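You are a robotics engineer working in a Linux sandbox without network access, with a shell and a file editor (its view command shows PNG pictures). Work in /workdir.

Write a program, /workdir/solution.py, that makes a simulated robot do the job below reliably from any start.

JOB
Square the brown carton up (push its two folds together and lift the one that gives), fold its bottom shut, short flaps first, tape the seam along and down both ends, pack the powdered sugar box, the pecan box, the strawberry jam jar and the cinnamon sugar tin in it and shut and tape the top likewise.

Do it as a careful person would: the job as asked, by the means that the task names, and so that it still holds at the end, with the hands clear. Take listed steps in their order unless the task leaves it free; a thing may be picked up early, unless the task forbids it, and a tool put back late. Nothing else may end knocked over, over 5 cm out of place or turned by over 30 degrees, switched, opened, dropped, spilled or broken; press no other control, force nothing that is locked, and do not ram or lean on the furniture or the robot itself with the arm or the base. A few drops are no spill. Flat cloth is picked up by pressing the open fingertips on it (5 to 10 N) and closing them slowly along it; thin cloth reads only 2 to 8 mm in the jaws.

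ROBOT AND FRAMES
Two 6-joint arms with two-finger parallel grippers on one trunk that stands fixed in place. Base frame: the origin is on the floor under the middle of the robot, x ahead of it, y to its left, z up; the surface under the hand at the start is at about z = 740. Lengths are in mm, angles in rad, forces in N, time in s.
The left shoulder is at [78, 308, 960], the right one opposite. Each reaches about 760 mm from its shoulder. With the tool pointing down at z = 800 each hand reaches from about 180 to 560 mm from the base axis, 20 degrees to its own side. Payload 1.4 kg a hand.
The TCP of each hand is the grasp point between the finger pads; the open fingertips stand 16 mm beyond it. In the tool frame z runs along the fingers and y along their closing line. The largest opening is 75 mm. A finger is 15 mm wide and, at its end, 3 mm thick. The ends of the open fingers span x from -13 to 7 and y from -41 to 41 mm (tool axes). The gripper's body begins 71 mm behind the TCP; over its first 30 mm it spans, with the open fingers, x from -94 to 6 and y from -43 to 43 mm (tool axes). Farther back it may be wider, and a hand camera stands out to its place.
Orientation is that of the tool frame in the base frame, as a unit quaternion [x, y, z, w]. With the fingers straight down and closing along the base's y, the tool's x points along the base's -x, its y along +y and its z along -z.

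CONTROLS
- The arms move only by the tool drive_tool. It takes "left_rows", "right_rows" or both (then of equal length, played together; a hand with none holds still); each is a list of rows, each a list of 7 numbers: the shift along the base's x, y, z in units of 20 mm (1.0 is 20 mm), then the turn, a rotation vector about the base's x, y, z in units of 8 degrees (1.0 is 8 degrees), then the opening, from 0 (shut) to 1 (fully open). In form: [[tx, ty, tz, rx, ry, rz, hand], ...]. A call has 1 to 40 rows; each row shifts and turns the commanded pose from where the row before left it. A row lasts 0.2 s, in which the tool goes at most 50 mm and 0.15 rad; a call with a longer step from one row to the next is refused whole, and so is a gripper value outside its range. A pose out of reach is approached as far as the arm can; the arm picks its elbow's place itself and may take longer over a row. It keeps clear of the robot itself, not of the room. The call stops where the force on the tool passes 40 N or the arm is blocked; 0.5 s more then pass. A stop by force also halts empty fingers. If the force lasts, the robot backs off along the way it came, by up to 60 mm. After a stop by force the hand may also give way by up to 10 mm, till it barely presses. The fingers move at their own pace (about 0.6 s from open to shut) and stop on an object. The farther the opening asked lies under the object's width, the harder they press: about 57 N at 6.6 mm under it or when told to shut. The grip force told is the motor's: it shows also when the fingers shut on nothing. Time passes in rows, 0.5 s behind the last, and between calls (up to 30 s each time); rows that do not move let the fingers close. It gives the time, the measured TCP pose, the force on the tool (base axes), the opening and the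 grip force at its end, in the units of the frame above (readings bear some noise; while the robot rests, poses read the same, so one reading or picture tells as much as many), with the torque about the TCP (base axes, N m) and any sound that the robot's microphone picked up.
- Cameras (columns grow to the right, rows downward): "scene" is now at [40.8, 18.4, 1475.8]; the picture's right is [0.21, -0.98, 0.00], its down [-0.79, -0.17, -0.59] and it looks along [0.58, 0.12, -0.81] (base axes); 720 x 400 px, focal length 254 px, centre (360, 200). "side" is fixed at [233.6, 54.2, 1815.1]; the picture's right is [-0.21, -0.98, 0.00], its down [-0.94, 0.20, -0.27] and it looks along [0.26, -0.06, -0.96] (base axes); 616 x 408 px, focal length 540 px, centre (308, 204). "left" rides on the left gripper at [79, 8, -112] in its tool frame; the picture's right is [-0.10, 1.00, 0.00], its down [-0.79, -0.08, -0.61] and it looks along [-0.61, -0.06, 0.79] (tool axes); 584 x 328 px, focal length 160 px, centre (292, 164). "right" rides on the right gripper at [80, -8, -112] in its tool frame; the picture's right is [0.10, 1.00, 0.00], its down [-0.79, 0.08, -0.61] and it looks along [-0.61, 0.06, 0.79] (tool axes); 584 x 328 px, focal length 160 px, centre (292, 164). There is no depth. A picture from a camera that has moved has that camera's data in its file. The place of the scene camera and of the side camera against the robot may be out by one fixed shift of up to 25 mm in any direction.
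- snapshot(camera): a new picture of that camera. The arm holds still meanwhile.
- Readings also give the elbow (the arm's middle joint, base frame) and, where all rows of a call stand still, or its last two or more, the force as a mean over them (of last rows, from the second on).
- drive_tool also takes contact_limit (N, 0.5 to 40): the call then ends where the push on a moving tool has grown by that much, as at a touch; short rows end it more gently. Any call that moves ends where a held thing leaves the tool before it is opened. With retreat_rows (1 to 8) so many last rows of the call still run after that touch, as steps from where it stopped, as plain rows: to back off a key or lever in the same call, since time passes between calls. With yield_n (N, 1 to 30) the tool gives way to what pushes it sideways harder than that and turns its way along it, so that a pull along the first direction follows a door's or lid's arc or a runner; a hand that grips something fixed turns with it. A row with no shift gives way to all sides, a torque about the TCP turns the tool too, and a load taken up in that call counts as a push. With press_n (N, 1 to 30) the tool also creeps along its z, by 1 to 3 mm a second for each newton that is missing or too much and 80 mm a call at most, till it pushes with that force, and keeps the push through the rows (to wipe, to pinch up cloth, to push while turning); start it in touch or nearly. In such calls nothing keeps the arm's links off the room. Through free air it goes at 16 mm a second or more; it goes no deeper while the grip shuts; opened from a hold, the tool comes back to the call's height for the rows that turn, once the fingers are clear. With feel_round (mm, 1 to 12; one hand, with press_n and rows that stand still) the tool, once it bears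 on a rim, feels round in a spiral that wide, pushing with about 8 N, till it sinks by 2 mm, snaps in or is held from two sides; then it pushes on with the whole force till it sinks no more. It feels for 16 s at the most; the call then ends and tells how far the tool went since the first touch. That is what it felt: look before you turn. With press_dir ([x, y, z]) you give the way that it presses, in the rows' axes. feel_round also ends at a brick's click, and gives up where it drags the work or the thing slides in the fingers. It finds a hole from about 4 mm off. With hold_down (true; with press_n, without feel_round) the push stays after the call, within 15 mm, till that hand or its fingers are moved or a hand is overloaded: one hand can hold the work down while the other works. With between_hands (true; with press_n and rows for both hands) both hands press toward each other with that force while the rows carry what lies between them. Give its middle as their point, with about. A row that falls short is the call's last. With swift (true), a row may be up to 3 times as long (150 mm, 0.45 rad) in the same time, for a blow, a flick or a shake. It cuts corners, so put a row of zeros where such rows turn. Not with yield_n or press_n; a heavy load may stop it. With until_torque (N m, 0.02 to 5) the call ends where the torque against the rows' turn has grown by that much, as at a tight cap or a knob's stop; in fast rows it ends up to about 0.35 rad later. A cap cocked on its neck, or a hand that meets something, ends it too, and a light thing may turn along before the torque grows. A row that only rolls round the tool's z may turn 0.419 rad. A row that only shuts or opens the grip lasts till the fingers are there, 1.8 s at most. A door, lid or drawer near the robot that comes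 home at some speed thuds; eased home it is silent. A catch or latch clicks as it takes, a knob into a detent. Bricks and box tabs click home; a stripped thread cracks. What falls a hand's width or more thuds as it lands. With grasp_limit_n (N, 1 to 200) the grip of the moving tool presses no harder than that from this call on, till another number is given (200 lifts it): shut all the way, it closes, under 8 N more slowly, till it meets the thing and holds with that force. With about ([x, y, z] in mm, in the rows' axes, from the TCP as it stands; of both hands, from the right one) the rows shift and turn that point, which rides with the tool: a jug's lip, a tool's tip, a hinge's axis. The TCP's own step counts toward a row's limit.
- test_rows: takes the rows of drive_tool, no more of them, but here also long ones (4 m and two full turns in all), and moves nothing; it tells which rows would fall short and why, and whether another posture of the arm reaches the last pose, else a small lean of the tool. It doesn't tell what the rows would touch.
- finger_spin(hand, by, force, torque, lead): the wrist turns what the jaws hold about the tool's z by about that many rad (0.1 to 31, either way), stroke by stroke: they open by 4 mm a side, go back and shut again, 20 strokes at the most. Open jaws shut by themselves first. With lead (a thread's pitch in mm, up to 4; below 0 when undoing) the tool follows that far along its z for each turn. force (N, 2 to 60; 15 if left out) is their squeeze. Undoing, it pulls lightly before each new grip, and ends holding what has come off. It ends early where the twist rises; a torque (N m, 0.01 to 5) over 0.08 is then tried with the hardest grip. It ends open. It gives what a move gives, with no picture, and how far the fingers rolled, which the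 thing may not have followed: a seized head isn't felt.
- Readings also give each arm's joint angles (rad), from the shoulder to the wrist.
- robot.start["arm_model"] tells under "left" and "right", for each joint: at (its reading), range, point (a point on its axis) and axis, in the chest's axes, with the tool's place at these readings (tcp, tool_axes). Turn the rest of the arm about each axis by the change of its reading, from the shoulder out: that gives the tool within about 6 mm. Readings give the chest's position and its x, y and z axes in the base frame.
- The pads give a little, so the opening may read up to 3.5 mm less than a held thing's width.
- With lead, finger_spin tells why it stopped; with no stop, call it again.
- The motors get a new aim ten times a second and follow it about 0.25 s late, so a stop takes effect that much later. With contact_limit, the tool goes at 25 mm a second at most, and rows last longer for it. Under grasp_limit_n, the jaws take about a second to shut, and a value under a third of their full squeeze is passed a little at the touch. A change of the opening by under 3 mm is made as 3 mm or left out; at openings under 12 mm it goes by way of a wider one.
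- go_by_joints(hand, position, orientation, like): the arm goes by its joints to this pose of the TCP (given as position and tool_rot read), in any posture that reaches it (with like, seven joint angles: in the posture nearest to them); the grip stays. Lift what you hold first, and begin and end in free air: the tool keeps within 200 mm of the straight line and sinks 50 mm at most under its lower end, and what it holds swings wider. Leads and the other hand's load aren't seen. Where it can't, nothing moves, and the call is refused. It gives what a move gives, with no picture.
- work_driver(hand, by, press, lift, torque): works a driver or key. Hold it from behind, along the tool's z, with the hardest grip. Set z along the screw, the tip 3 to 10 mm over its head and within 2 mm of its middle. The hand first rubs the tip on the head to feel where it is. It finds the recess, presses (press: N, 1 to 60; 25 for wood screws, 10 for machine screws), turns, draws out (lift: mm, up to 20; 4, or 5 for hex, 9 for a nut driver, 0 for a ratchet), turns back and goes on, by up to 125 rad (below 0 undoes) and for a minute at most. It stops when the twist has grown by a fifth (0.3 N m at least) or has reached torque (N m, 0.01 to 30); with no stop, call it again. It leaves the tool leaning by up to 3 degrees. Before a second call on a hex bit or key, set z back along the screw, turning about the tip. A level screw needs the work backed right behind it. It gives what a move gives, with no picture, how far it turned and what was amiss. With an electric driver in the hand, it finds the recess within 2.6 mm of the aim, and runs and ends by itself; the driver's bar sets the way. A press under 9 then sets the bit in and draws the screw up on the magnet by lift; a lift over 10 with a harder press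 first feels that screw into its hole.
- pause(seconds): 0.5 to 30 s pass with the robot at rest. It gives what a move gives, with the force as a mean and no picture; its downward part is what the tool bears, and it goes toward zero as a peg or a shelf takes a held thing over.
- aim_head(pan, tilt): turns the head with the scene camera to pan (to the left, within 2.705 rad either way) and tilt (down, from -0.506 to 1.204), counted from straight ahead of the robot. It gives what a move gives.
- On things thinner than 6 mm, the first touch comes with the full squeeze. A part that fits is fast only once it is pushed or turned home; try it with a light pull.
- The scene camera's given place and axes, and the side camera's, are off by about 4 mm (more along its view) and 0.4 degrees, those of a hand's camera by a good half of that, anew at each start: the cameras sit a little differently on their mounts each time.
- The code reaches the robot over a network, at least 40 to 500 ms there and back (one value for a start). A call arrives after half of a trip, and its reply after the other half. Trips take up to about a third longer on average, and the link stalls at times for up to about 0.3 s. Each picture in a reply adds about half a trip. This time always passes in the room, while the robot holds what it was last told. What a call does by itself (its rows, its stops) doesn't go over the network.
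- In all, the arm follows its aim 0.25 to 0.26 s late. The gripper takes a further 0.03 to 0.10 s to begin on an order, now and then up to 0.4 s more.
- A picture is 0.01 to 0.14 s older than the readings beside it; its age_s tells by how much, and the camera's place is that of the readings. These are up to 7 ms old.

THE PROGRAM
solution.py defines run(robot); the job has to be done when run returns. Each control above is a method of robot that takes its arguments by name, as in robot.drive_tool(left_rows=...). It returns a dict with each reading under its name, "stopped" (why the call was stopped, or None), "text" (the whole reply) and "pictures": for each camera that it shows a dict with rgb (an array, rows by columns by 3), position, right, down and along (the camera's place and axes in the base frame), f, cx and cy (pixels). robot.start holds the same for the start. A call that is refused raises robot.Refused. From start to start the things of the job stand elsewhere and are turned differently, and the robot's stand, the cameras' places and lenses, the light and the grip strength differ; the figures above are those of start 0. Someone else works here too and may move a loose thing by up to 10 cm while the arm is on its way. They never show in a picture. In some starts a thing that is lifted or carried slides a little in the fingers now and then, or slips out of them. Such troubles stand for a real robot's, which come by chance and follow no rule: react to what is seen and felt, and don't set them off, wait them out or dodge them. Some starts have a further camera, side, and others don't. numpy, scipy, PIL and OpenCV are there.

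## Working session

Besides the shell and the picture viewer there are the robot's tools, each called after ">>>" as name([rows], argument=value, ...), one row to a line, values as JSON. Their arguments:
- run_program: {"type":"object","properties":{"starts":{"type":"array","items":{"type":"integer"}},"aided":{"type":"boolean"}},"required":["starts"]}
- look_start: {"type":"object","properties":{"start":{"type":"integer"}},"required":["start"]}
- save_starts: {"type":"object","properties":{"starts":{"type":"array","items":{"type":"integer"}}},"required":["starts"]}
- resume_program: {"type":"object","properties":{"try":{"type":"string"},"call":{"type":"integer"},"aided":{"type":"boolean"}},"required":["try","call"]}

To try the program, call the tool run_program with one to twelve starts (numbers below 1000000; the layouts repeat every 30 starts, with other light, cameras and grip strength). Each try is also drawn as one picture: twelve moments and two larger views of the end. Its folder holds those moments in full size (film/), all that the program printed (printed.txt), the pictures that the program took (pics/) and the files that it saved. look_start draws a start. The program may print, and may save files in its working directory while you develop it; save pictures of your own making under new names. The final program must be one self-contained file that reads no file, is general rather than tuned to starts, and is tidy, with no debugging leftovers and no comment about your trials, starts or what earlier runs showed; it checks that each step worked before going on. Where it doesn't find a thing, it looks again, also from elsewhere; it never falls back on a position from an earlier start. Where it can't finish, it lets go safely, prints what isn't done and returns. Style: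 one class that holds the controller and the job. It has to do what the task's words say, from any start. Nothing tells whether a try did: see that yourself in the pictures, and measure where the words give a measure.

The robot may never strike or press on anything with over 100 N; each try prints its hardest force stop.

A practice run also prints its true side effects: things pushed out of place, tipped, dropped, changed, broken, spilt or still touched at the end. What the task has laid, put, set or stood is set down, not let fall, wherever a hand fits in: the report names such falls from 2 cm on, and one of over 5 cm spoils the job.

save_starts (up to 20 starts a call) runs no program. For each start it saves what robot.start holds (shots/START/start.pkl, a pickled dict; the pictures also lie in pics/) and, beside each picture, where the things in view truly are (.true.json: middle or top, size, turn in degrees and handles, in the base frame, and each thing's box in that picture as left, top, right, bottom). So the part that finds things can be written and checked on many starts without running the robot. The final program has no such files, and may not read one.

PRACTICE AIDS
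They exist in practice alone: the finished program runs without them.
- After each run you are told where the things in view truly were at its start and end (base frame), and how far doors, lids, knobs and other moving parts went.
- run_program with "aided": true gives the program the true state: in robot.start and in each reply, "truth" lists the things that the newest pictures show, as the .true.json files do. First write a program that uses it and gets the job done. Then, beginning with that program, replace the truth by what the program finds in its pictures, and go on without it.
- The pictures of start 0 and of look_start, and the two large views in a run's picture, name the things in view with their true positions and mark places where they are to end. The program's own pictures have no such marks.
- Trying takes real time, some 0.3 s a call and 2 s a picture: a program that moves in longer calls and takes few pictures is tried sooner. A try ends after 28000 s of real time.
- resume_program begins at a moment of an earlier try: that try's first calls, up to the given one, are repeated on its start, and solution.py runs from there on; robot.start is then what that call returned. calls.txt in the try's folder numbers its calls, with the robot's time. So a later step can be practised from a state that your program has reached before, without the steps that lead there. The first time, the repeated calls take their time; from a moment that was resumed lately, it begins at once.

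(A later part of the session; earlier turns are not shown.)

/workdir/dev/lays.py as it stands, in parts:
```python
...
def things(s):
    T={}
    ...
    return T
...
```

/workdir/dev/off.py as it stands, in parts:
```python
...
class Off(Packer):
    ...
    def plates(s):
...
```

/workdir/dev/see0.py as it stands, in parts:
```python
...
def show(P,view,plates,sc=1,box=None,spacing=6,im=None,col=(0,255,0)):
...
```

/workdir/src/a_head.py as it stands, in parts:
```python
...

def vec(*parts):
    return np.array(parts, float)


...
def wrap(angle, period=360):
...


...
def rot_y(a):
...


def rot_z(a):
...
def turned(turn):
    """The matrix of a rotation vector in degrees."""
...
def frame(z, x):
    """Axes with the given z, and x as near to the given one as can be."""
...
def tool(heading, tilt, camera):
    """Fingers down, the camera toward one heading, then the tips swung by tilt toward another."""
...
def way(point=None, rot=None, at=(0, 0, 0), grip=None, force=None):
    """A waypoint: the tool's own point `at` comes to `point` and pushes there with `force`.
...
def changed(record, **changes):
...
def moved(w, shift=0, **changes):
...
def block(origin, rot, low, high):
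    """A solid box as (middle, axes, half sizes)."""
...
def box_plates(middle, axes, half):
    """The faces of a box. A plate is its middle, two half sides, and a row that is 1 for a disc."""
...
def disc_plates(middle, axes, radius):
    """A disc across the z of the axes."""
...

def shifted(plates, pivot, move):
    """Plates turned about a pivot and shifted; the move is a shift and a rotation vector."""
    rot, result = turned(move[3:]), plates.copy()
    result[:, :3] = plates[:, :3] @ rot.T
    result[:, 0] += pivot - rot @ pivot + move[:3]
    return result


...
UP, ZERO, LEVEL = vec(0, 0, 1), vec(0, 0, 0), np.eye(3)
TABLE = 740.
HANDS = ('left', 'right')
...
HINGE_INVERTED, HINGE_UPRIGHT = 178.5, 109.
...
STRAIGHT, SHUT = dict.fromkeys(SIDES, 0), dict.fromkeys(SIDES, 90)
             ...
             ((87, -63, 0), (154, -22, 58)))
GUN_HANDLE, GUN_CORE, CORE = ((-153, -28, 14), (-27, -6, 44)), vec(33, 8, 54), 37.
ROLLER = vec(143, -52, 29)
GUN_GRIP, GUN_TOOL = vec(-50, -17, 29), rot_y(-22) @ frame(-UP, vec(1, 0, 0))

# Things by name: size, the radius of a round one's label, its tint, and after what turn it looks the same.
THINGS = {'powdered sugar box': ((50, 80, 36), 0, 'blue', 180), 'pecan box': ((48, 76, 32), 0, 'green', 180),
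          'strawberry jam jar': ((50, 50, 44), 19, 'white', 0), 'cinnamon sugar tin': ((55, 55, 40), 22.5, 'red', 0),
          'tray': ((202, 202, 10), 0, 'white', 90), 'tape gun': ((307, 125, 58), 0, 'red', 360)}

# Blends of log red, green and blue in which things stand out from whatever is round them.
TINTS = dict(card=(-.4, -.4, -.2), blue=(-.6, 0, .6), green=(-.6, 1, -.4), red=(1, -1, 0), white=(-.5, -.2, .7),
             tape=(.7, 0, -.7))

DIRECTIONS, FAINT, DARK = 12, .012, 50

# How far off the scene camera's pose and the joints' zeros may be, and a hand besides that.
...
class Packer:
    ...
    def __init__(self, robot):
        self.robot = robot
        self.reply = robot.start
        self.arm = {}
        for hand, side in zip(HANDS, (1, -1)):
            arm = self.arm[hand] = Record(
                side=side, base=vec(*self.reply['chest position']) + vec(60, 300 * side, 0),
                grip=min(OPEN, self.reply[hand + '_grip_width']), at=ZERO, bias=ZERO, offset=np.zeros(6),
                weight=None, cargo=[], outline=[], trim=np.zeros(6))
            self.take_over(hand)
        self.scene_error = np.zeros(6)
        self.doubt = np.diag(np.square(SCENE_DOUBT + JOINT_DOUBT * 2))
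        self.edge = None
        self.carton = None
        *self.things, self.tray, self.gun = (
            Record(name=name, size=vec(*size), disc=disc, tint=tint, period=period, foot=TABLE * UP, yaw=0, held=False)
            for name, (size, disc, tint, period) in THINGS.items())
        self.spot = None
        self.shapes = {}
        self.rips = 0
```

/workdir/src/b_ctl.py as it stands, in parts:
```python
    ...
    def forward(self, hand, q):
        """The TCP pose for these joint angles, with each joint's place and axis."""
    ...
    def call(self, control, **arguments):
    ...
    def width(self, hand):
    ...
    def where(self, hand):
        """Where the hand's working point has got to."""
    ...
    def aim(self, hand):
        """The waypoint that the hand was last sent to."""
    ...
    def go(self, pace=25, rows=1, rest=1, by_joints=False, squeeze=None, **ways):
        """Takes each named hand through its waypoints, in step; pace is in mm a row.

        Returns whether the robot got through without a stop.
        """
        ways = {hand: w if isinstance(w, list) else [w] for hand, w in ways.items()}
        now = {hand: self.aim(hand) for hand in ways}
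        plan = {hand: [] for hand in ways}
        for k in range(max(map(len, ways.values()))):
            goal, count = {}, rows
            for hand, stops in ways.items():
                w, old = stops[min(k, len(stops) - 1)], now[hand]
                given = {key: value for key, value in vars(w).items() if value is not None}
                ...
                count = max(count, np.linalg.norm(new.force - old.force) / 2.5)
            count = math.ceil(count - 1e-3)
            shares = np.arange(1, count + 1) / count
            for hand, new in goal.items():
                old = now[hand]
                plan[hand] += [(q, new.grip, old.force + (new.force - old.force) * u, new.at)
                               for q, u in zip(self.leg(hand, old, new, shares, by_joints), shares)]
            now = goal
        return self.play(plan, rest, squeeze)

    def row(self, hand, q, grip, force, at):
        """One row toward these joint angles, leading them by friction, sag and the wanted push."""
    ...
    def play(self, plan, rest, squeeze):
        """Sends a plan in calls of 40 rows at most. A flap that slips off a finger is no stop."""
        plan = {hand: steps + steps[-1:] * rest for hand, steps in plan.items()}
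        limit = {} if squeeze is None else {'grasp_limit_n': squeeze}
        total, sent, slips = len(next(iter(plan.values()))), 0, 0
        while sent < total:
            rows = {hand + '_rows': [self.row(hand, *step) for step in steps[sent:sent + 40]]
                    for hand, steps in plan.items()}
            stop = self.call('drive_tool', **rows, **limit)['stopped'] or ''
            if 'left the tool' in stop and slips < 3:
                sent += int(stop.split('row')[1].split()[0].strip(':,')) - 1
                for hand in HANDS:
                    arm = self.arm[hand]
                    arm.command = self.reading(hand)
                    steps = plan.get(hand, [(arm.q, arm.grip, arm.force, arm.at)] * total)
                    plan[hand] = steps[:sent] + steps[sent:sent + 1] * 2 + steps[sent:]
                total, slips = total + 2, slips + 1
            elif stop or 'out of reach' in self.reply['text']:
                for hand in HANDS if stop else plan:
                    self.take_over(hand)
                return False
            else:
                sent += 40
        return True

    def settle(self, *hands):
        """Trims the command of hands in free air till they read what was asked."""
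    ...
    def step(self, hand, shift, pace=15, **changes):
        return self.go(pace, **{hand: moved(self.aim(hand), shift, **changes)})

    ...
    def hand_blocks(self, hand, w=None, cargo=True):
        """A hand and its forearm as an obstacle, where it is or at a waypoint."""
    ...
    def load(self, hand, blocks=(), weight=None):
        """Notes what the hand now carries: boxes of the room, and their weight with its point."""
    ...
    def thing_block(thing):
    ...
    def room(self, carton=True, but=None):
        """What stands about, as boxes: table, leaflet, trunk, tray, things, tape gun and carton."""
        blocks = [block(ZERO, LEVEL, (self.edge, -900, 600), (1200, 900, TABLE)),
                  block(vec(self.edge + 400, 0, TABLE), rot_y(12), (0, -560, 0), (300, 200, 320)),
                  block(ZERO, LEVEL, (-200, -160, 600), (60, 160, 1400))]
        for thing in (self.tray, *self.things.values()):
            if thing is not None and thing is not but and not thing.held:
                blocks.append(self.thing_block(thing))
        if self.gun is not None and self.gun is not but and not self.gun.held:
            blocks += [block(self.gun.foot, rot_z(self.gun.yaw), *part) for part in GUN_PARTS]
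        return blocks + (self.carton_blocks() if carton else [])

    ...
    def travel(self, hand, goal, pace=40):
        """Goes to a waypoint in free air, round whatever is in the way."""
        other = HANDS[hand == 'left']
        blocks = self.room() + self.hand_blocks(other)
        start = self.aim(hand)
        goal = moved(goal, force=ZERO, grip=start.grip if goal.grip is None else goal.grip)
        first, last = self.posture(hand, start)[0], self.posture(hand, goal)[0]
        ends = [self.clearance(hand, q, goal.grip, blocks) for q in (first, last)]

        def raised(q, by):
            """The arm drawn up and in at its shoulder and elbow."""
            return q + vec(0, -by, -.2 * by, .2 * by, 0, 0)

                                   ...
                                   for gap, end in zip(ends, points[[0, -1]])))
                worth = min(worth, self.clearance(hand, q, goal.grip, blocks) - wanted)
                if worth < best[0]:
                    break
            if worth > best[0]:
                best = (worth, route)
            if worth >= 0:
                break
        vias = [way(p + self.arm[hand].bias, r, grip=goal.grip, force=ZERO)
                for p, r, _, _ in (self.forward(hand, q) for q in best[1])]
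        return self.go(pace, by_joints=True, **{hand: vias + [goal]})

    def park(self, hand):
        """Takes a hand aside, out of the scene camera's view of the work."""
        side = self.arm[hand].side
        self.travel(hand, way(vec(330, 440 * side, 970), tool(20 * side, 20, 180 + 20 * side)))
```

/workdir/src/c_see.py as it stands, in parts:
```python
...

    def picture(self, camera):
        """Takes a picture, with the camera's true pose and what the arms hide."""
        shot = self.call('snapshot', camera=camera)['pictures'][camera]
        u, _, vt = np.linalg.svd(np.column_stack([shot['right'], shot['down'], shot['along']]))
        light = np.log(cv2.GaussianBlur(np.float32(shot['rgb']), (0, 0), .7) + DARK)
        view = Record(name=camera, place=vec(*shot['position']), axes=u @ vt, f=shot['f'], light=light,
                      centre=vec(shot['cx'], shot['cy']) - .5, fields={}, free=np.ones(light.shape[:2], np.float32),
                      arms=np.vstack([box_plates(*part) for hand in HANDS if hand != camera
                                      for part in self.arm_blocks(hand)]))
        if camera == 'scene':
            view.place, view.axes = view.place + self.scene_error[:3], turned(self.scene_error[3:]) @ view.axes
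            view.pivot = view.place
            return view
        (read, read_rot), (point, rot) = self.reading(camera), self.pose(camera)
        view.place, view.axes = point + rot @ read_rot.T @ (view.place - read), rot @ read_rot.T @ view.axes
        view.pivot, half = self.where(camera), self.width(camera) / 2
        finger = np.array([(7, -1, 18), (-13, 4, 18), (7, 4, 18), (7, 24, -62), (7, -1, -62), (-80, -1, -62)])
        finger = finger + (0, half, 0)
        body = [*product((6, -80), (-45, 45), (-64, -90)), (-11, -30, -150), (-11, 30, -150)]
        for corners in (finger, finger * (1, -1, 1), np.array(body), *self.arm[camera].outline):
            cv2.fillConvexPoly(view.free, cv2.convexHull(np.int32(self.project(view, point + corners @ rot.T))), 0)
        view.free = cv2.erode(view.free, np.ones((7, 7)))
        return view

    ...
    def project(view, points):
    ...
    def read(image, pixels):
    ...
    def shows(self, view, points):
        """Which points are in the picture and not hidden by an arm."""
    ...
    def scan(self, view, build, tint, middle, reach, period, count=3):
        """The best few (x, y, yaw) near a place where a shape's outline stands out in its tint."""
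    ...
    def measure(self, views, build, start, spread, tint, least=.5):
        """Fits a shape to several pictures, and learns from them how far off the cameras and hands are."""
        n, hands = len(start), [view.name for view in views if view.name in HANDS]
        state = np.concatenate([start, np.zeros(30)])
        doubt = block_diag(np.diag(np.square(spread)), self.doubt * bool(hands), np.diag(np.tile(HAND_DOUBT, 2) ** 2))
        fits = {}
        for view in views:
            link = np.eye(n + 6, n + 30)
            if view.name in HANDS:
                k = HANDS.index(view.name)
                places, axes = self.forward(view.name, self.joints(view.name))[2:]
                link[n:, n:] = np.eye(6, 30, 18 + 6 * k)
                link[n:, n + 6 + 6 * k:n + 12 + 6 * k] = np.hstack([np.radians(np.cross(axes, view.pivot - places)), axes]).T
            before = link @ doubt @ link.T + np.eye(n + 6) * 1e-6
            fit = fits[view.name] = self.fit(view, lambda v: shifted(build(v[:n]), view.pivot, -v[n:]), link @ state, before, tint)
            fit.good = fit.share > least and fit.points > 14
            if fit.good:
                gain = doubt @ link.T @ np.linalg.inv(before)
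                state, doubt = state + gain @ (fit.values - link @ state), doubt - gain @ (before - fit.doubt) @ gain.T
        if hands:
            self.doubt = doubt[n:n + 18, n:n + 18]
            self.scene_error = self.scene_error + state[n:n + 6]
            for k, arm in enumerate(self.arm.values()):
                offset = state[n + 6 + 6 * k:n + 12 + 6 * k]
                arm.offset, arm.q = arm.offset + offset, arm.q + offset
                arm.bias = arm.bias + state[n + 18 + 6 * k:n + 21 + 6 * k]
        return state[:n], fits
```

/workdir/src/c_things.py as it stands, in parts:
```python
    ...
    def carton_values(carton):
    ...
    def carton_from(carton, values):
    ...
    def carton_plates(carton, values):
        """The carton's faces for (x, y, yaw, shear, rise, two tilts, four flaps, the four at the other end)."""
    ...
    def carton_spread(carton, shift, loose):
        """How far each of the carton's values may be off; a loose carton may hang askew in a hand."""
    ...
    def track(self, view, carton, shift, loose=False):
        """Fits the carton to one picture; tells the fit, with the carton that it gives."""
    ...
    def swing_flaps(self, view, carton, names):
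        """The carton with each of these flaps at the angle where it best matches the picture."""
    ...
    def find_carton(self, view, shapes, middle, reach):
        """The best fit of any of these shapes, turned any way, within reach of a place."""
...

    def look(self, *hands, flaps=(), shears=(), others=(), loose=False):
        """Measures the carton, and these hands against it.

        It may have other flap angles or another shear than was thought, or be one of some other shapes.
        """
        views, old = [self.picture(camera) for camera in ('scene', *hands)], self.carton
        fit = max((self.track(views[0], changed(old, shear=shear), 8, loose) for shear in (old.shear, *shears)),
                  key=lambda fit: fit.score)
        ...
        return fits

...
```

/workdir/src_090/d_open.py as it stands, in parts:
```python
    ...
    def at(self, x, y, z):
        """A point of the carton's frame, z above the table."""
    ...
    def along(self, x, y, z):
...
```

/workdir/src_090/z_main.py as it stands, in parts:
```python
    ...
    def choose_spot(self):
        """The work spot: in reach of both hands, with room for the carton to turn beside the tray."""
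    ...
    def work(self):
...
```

```bash
cd /workdir && cp -r src src_091 && python3 - <<'E'
import re
def sub(f,a,b,n=1):
    s=open(f).read(); assert s.count(a)>=1,(f,a); open(f,'w').write(s.replace(a,b) if n==0 else s.replace(a,b,n))
A,B,C='src/a_head.py','src/b_ctl.py','src/c_see.py'
sub(A,'''def vec(*parts):''','''class Trouble(Exception):
    """A step has not gone as it should."""


def vec(*parts):''')
sub(A,'''def shifted(plates, pivot, move):''','''def placed(plates, origin, axes):
    """Plates that are given in a frame with this origin and these axes."""
    result = plates.copy()
    result[:, :3] = plates[:, :3] @ axes.T
    result[:, 0] += origin
    return result


def shifted(plates, pivot, move):''')
sub(A,'''    rot, result = turned(move[3:]), plates.copy()
    result[:, :3] = plates[:, :3] @ rot.T
    result[:, 0] += pivot - rot @ pivot + move[:3]
    return result
''','''    rot = turned(move[3:])
    return placed(plates, pivot - rot @ pivot + move[:3], rot)
''')
sub(A,'''GUN_HANDLE, GUN_CORE, CORE = ((-153, -28, 14), (-27, -6, 44)), vec(33, 8, 54), 37.
ROLLER = vec(143, -52, 29)
GUN_GRIP, GUN_TOOL = vec(-50, -17, 29), rot_y(-22) @ frame(-UP, vec(1, 0, 0))
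''','''ROLLER = vec(143, -52, 29)

# Its red handle and core, and the tool's pose on the handle for taping and for just moving it.
GUN_RED = np.vstack([box_plates(*block(ZERO, LEVEL, (-153, -28, 14), (-27, -7, 44))),
                     disc_plates(vec(33, 8, 54), LEVEL, 37.5)])
TAPING_HOLD = way(vec(-50, -17, 29), rot_y(-22) @ frame(-UP, vec(1, 0, 0)))
MOVING_HOLD = way(vec(-65, -17, 29), tool(0, 34, 180))
''')
sub(A,'''DIRECTIONS, FAINT, DARK = 12, .012, 50
''','''# Edges: how many directions are told apart, the slope of a faint one, and the grey level lost in grain.
DIRECTIONS, FAINT, DARK = 12, .012, 50
''')
sub(A,'''        self.edge = None
        self.carton = None
        *self.things, self.tray, self.gun = (
            Record(name=name, size=vec(*size), disc=disc, tint=tint, period=period, foot=TABLE * UP, yaw=0, held=False)
            for name, (size, disc, tint, period) in THINGS.items())
        self.spot = None
        self.shapes = {}
        self.rips = 0
''','''        *self.things, self.tray, self.gun = (
            Record(name=name, size=vec(*size), disc=disc, tint=tint, period=period, foot=None, yaw=0,
                   held=None, packed=False) for name, (size, disc, tint, period) in THINGS.items())
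        self.gun.home = self.gun.rest = self.gun.hold = None
        self.edge = self.carton = self.spot = None
        self.shapes, self.views = {}, {}
        self.sealed = self.rips = 0
''')
sub(B,'''        """Takes each named hand through its waypoints, in step; pace is in mm a row.

        Returns whether the robot got through without a stop.
        """''','''        """Takes each named hand through its waypoints, in step; pace is in mm a row."""''')
sub(B,'        return self.play(plan, rest, squeeze)','        self.play(plan, rest, squeeze)')
sub(B,'''            if 'left the tool' in stop and slips < 3:''','''            lost = [hand for hand in HANDS if self.arm[hand].cargo and self.width(hand) < 12]
            if 'left the tool' in stop and slips < 3 and not lost:''')
sub(B,'''                return False
            else:
                sent += 40
        return True
''','''                raise Trouble(stop.split('(the')[0] or 'a pose is out of reach')
            elif lost:
                raise Trouble(f'the {lost[0]} hand has lost what it held')
            else:
                sent += 40
''')
sub(B,'        return self.go(pace, **{hand: moved(self.aim(hand), shift, **changes)})','        self.go(pace, **{hand: moved(self.aim(hand), shift, **changes)})')
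sub(B,'''                  block(ZERO, LEVEL, (-200, -160, 600), (60, 160, 1400))]
        for thing in (self.tray, *self.things.values()):
            if thing is not None and thing is not but and not thing.held:
                blocks.append(self.thing_block(thing))
        if self.gun is not None and self.gun is not but and not self.gun.held:
''','''                  block(ZERO, LEVEL, (-200, -480, 925), (180, 480, 950))]
        blocks += [self.thing_block(thing) for thing in (self.tray, *self.things)
                   if thing is not but and not thing.held and not thing.packed]
        if self.gun is not but and not self.gun.held:
''')
sub(B,'''        other = HANDS[hand == 'left']
        blocks = self.room() + self.hand_blocks(other)
''','''        self.arm[hand].bias = ZERO
        blocks = self.room() + self.hand_blocks(HANDS[hand == 'left'])
''')
sub(B,'''        vias = [way(p + self.arm[hand].bias, r, grip=goal.grip, force=ZERO)
                for p, r, _, _ in (self.forward(hand, q) for q in best[1])]
        return self.go(pace, by_joints=True, **{hand: vias + [goal]})

    def park(self, hand):
        """Takes a hand aside, out of the scene camera's view of the work."""
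        side = self.arm[hand].side
        self.travel(hand, way(vec(330, 440 * side, 970), tool(20 * side, 20, 180 + 20 * side)))
''','''        vias = [way(*self.forward(hand, q)[:2], grip=goal.grip, force=ZERO) for q in best[1]]
        self.go(pace, by_joints=True, **{hand: vias + [goal]})

    def aside(self, hand):
        """A place for a hand out of the scene camera's view of the work."""
        side = self.arm[hand].side
        return way(vec(330, 440 * side, 990), tool(20 * side, 20, 180 + 20 * side))

    def park(self, *hands):
        for hand in hands:
            if np.linalg.norm(self.aim(hand).point - self.aside(hand).point) > 30:
                self.travel(hand, self.aside(hand))

    def let_go(self, **shifts):
        """Ends all pushing where these hands are, and draws them off by the given shifts."""
        here = {hand: changed(self.aim(hand), point=self.where(hand), force=ZERO) for hand in shifts}
        self.go(12, **{hand: [w, moved(w, shifts[hand] / 5), moved(w, shifts[hand])] for hand, w in here.items()})
''')
sub(C,'''    def picture(self, camera):
        """Takes a picture, with the camera's true pose and what the arms hide."""''','''    def picture(self, camera, cargo=True):
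        """Takes a picture, with the camera's true pose and what the arms and their cargo hide."""''')
sub(C,'np.array(body), *self.arm[camera].outline):','np.array(body), *self.arm[camera].outline * cargo):')
sub(C,'''            if fit.good:
''','''            if fit.good:
                rot = turned(fit.values[-3:])
                view.place = view.pivot + rot @ (view.place - view.pivot) + fit.values[n:-3]
                view.axes = rot @ view.axes
''')
s=open('src/c_things.py').read()
s=s[:s.index('    def look(self, *hands')]+'''    def other_shapes(self):
        """How else the carton may lie or stand at this point of the job."""
        def shape(hinge, flaps, under):
            return changed(self.carton, hinge=hinge, shear=88, flaps=flaps, under=under, taped=flaps is SHUT)

        if not self.sealed:
            return [shape(0, STRAIGHT, STRAIGHT), shape(HINGE_INVERTED, STRAIGHT, STRAIGHT)]
        return [shape(0, STRAIGHT, SHUT), shape(HINGE_UPRIGHT, STRAIGHT, SHUT), shape(HINGE_INVERTED, SHUT, STRAIGHT)]

    def look(self, *hands, flaps=(), shears=(), anyhow=False, loose=False):
        """Measures the carton, and these hands against it; tells how well it shows.

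        It may have other angles at these flaps, have one of these shears, or lie anyhow.
        """
        views, old = [self.picture(camera) for camera in ('scene', *hands)], self.carton
        fit = max((self.track(views[0], changed(old, shear=shear), 8, loose) for shear in (old.shear, *shears)),
                  key=lambda fit: fit.score)
        if flaps:
            fit = self.track(views[0], self.swing_flaps(views[0], fit.carton, flaps), 8, loose)
        if fit.share < (.62 if anyhow else .5) and fit.points > 40:
            found = self.find_carton(views[0], [fit.carton, *self.other_shapes() * anyhow], old.foot, 120)
            fit = found if found.score > fit.score + 3 else fit
        carton = fit.carton
        values, fits = self.measure(views, lambda values: self.carton_plates(carton, values),
                                    self.carton_values(carton), self.carton_spread(carton, 4, loose), 'card')
        self.carton, self.views = self.carton_from(carton, values), dict(zip(('scene', *hands), views))
        return fits['scene'].share

    def carried(self, w, old):
        """A waypoint that was meant for the carton as it was thought to stand before."""
        turn = rot_z(self.carton.yaw - old.yaw)
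        return changed(w, point=self.carton.foot + turn @ (w.point - old.foot), rot=turn @ w.rot)

    def line_up(self, **ways):
        """Takes hands to waypoints close to the carton, and puts them right by what the cameras show."""
        for hand, w in ways.items():
            if np.linalg.norm(self.aim(hand).point - w.point) > 45:
                self.travel(hand, w)
        for _ in range(3):
            old = self.carton
            self.go(10, **ways)
            self.settle(*ways)
            self.look(*ways)
            if np.linalg.norm(self.carton.foot - old.foot) > 30 or abs(self.carton.yaw - old.yaw) > 12:
                raise Trouble('the carton is not where it was')
            ways = {hand: self.carried(w, old) for hand, w in ways.items()}
            miss = max(np.linalg.norm(self.aim(hand).point - w.point) for hand, w in ways.items())
            if miss < 9:
                break
        if miss > 3:
            self.go(10, **ways)

    def tape_shows(self, camera, xs=(), end=0):
        """Whether tape shows on the seam at these places along it, and at three down an end wall."""
        view, top = self.views[camera], self.carton.hinge + 6
        points = np.array([self.at(x, 0, top) for x in xs]
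                          + [self.at(104 * end, 0, top - down) for down in (11, 26, 42) if end])
        red = view.light @ np.float32(TINTS['red'])
        on, beside = ([self.read(red, self.project(view, points + self.along(0, y, 0))) for y in ys]
                      for ys in ((-15, -9, 9, 15), (-48, -40, 40, 48)))
        return np.median(on, 0) - np.median(beside, 0) > .04

    # ------------------------------------------------------------------ seeing the other things

    def thing_plates(self, thing, foot, yaw):
        """What shows of a thing in its tint."""
        if thing is self.gun:
            return placed(GUN_RED, foot, rot_z(yaw))
        if thing.disc:
            return disc_plates(foot + UP * thing.size[2], LEVEL, thing.disc)
        return box_plates(*self.thing_block(changed(thing, foot=foot, yaw=yaw)))

    def find(self, view, thing, middle, reach):
        """Looks for a thing within reach of a place in one picture, and notes where it is if it shows."""
        def build(values):
            return self.thing_plates(thing, vec(*values[:2], middle[2] + sum(values[3:])), values[2])

        best = Record(score=0)
        for place in self.scan(view, build, thing.tint, middle, reach, thing.period):
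            fit = self.fit(view, build, vec(*place.values, 0), np.diag(np.square((5, 5, 4, 2.5))), thing.tint)
            fit.score = place.score * fit.share * (fit.points > 10)
            best = max(best, fit, key=lambda option: option.score)
        self.seen = best
        if best.score > .2:
            thing.foot = vec(*best.values[:2], middle[2])
            thing.yaw += wrap(best.values[2] - thing.yaw, thing.period) if thing.period else 0
        return best.score > .2

    def look_at(self, thing, hand, reach):
        """Finds a thing with a hand's camera; tells how far it is from where it was thought to be."""
        foot, yaw = thing.foot, thing.yaw
        self.settle(hand)
        if not self.find(self.picture(hand), thing, foot, reach):
            raise Trouble(f'the {thing.name} is not where it was')
        return np.linalg.norm(thing.foot - foot) + abs(thing.yaw - yaw)

    def find_edge(self, view):
        """The table's near edge: the last place, going out, that is much darker than its top."""
        points = np.array([[(x, y, TABLE) for y in range(-500, 301, 20)] for x in range(120, 460, 4)])
        red = np.quantile(self.read(view.light[..., 0], self.project(view, points)), .65, axis=1)
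        return points[np.flatnonzero(red < red[-12:].mean() - .3).max(initial=0), 0, 0] + 4

    def find_things(self, view):
        """Finds the tray and the loose things in a picture; tells which of them do not show."""
        tray, missing = self.tray, []
        if not self.find(view, tray, *((vec(480, 130, TABLE), 280) if tray.foot is None else (tray.foot, 110))):
            missing.append(tray)
        for thing in self.things:
            if not thing.packed and not thing.held and (tray.foot is None or not self.find(
                    view, thing, tray.foot + UP * 4 if thing.foot is None else thing.foot, 150)):
                missing.append(thing)
        return missing

    def glances(self):
        """Pictures of the whole table with the head turned several ways, the usual one first and last."""
        for pan, tilt in ((-.25, .95), (.25, 1.1), (-.6, .8), (-.25, .95)):
            if np.abs(vec(*self.reply['head pan, tilt']) - (pan, tilt)).max() > .02:
                self.call('aim_head', pan=pan, tilt=tilt)
            yield self.picture('scene')

    def survey(self):
        """Finds the table's edge, the flat carton, the tray with the things, and the tape gun."""
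        flat = Record(foot=ZERO, yaw=-90, shear=2, hinge=0, flaps=STRAIGHT, under=STRAIGHT, taped=False)
        for hand in HANDS:
            self.step(hand, UP * max(0, 970 - self.where(hand)[2]))
        self.go(40, by_joints=True, left=self.aside('left'), right=way(vec(400, -540, 960), tool(-20, 15, 160)))
        for view in self.glances():
            self.edge = self.edge or self.find_edge(view)
            fit = self.find_carton(view, [flat], vec(470, -250, TABLE), 240)
            self.carton = fit.carton if fit.share > .5 else self.carton
            self.find_things(view)
            if not self.find(view, self.gun, vec(490, -540, TABLE), 220):
                self.find(self.picture('right'), self.gun, vec(490, -540, TABLE), 200)
            missing = [thing.name for thing in (self.tray, *self.things, self.gun) if thing.foot is None]
            if self.carton and not missing:
                self.call('aim_head', pan=-.25, tilt=.95)
                return self.choose_spot()
        raise Trouble('nothing shows of the ' + ', '.join(missing or ['carton']))
'''
open('src/c_things.py','w').write(s)
E
python3 -c "
import pickle;s=pickle.load(open('/workdir/shots/0/start.pkl','rb'));print([k for k in s])"; head -c 900 runs/090_start21/calls.txt
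```

```text
['stopped', 'text', 't', 'left_position', 'left_tool_rot', 'left_ft_force', 'left_torque', 'left_grip_width', 'left_grip_force', 'left_joint angles', 'left_elbow', 'right_position', 'right_tool_rot', 'right_ft_force', 'right_torque', 'right_grip_width', 'right_grip_force', 'right_joint angles', 'right_elbow', 'chest position', 'chest axes', 'head pan, tilt', 'pictures', 'arm_model']
1 1.2 s drive_tool
2 2.7 s drive_tool
3 5.8 s drive_tool
4 7.2 s aim_head
5 7.4 s snapshot
6 9.3 s drive_tool
7 9.5 s snapshot
8 9.8 s snapshot
9 11.8 s drive_tool
10 13.1 s drive_tool
11 13.3 s snapshot
12 15.7 s drive_tool
13 17.6 s drive_tool
14 19.1 s drive_tool
15 21.6 s drive_tool
16 22.9 s drive_tool
17 24.2 s drive_tool
18 25.5 s drive_tool
19 27.0 s drive_tool
20 28.5 s drive_tool
21 30.3 s drive_tool
22 32.8 s drive_tool
23 35.1 s drive_tool
24 41.5 s drive_tool
25 44.0 s drive_tool
26 45.3 s drive_tool
27 51.9 s drive_tool
28 54.2 s drive_tool
29 59.5 s drive_tool
30 61.6 s drive_tool
31 61.8 s snapshot
32 66.5 s drive_tool
33 69.2 s drive_tool
34 70.7 s drive_tool
35 72.0 s drive_tool
36 73.3 s drive_tool
37 74.6 s drive_tool
38 74.8 s snapshot
39 75.2 s snapshot
40 75.5 s snapshot
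41 77.7 s drive_tool
42 80.6 s drive_tool
43 82.5 s drive_tool
44 85.3 s drive_tool
45 89.5 s d
```

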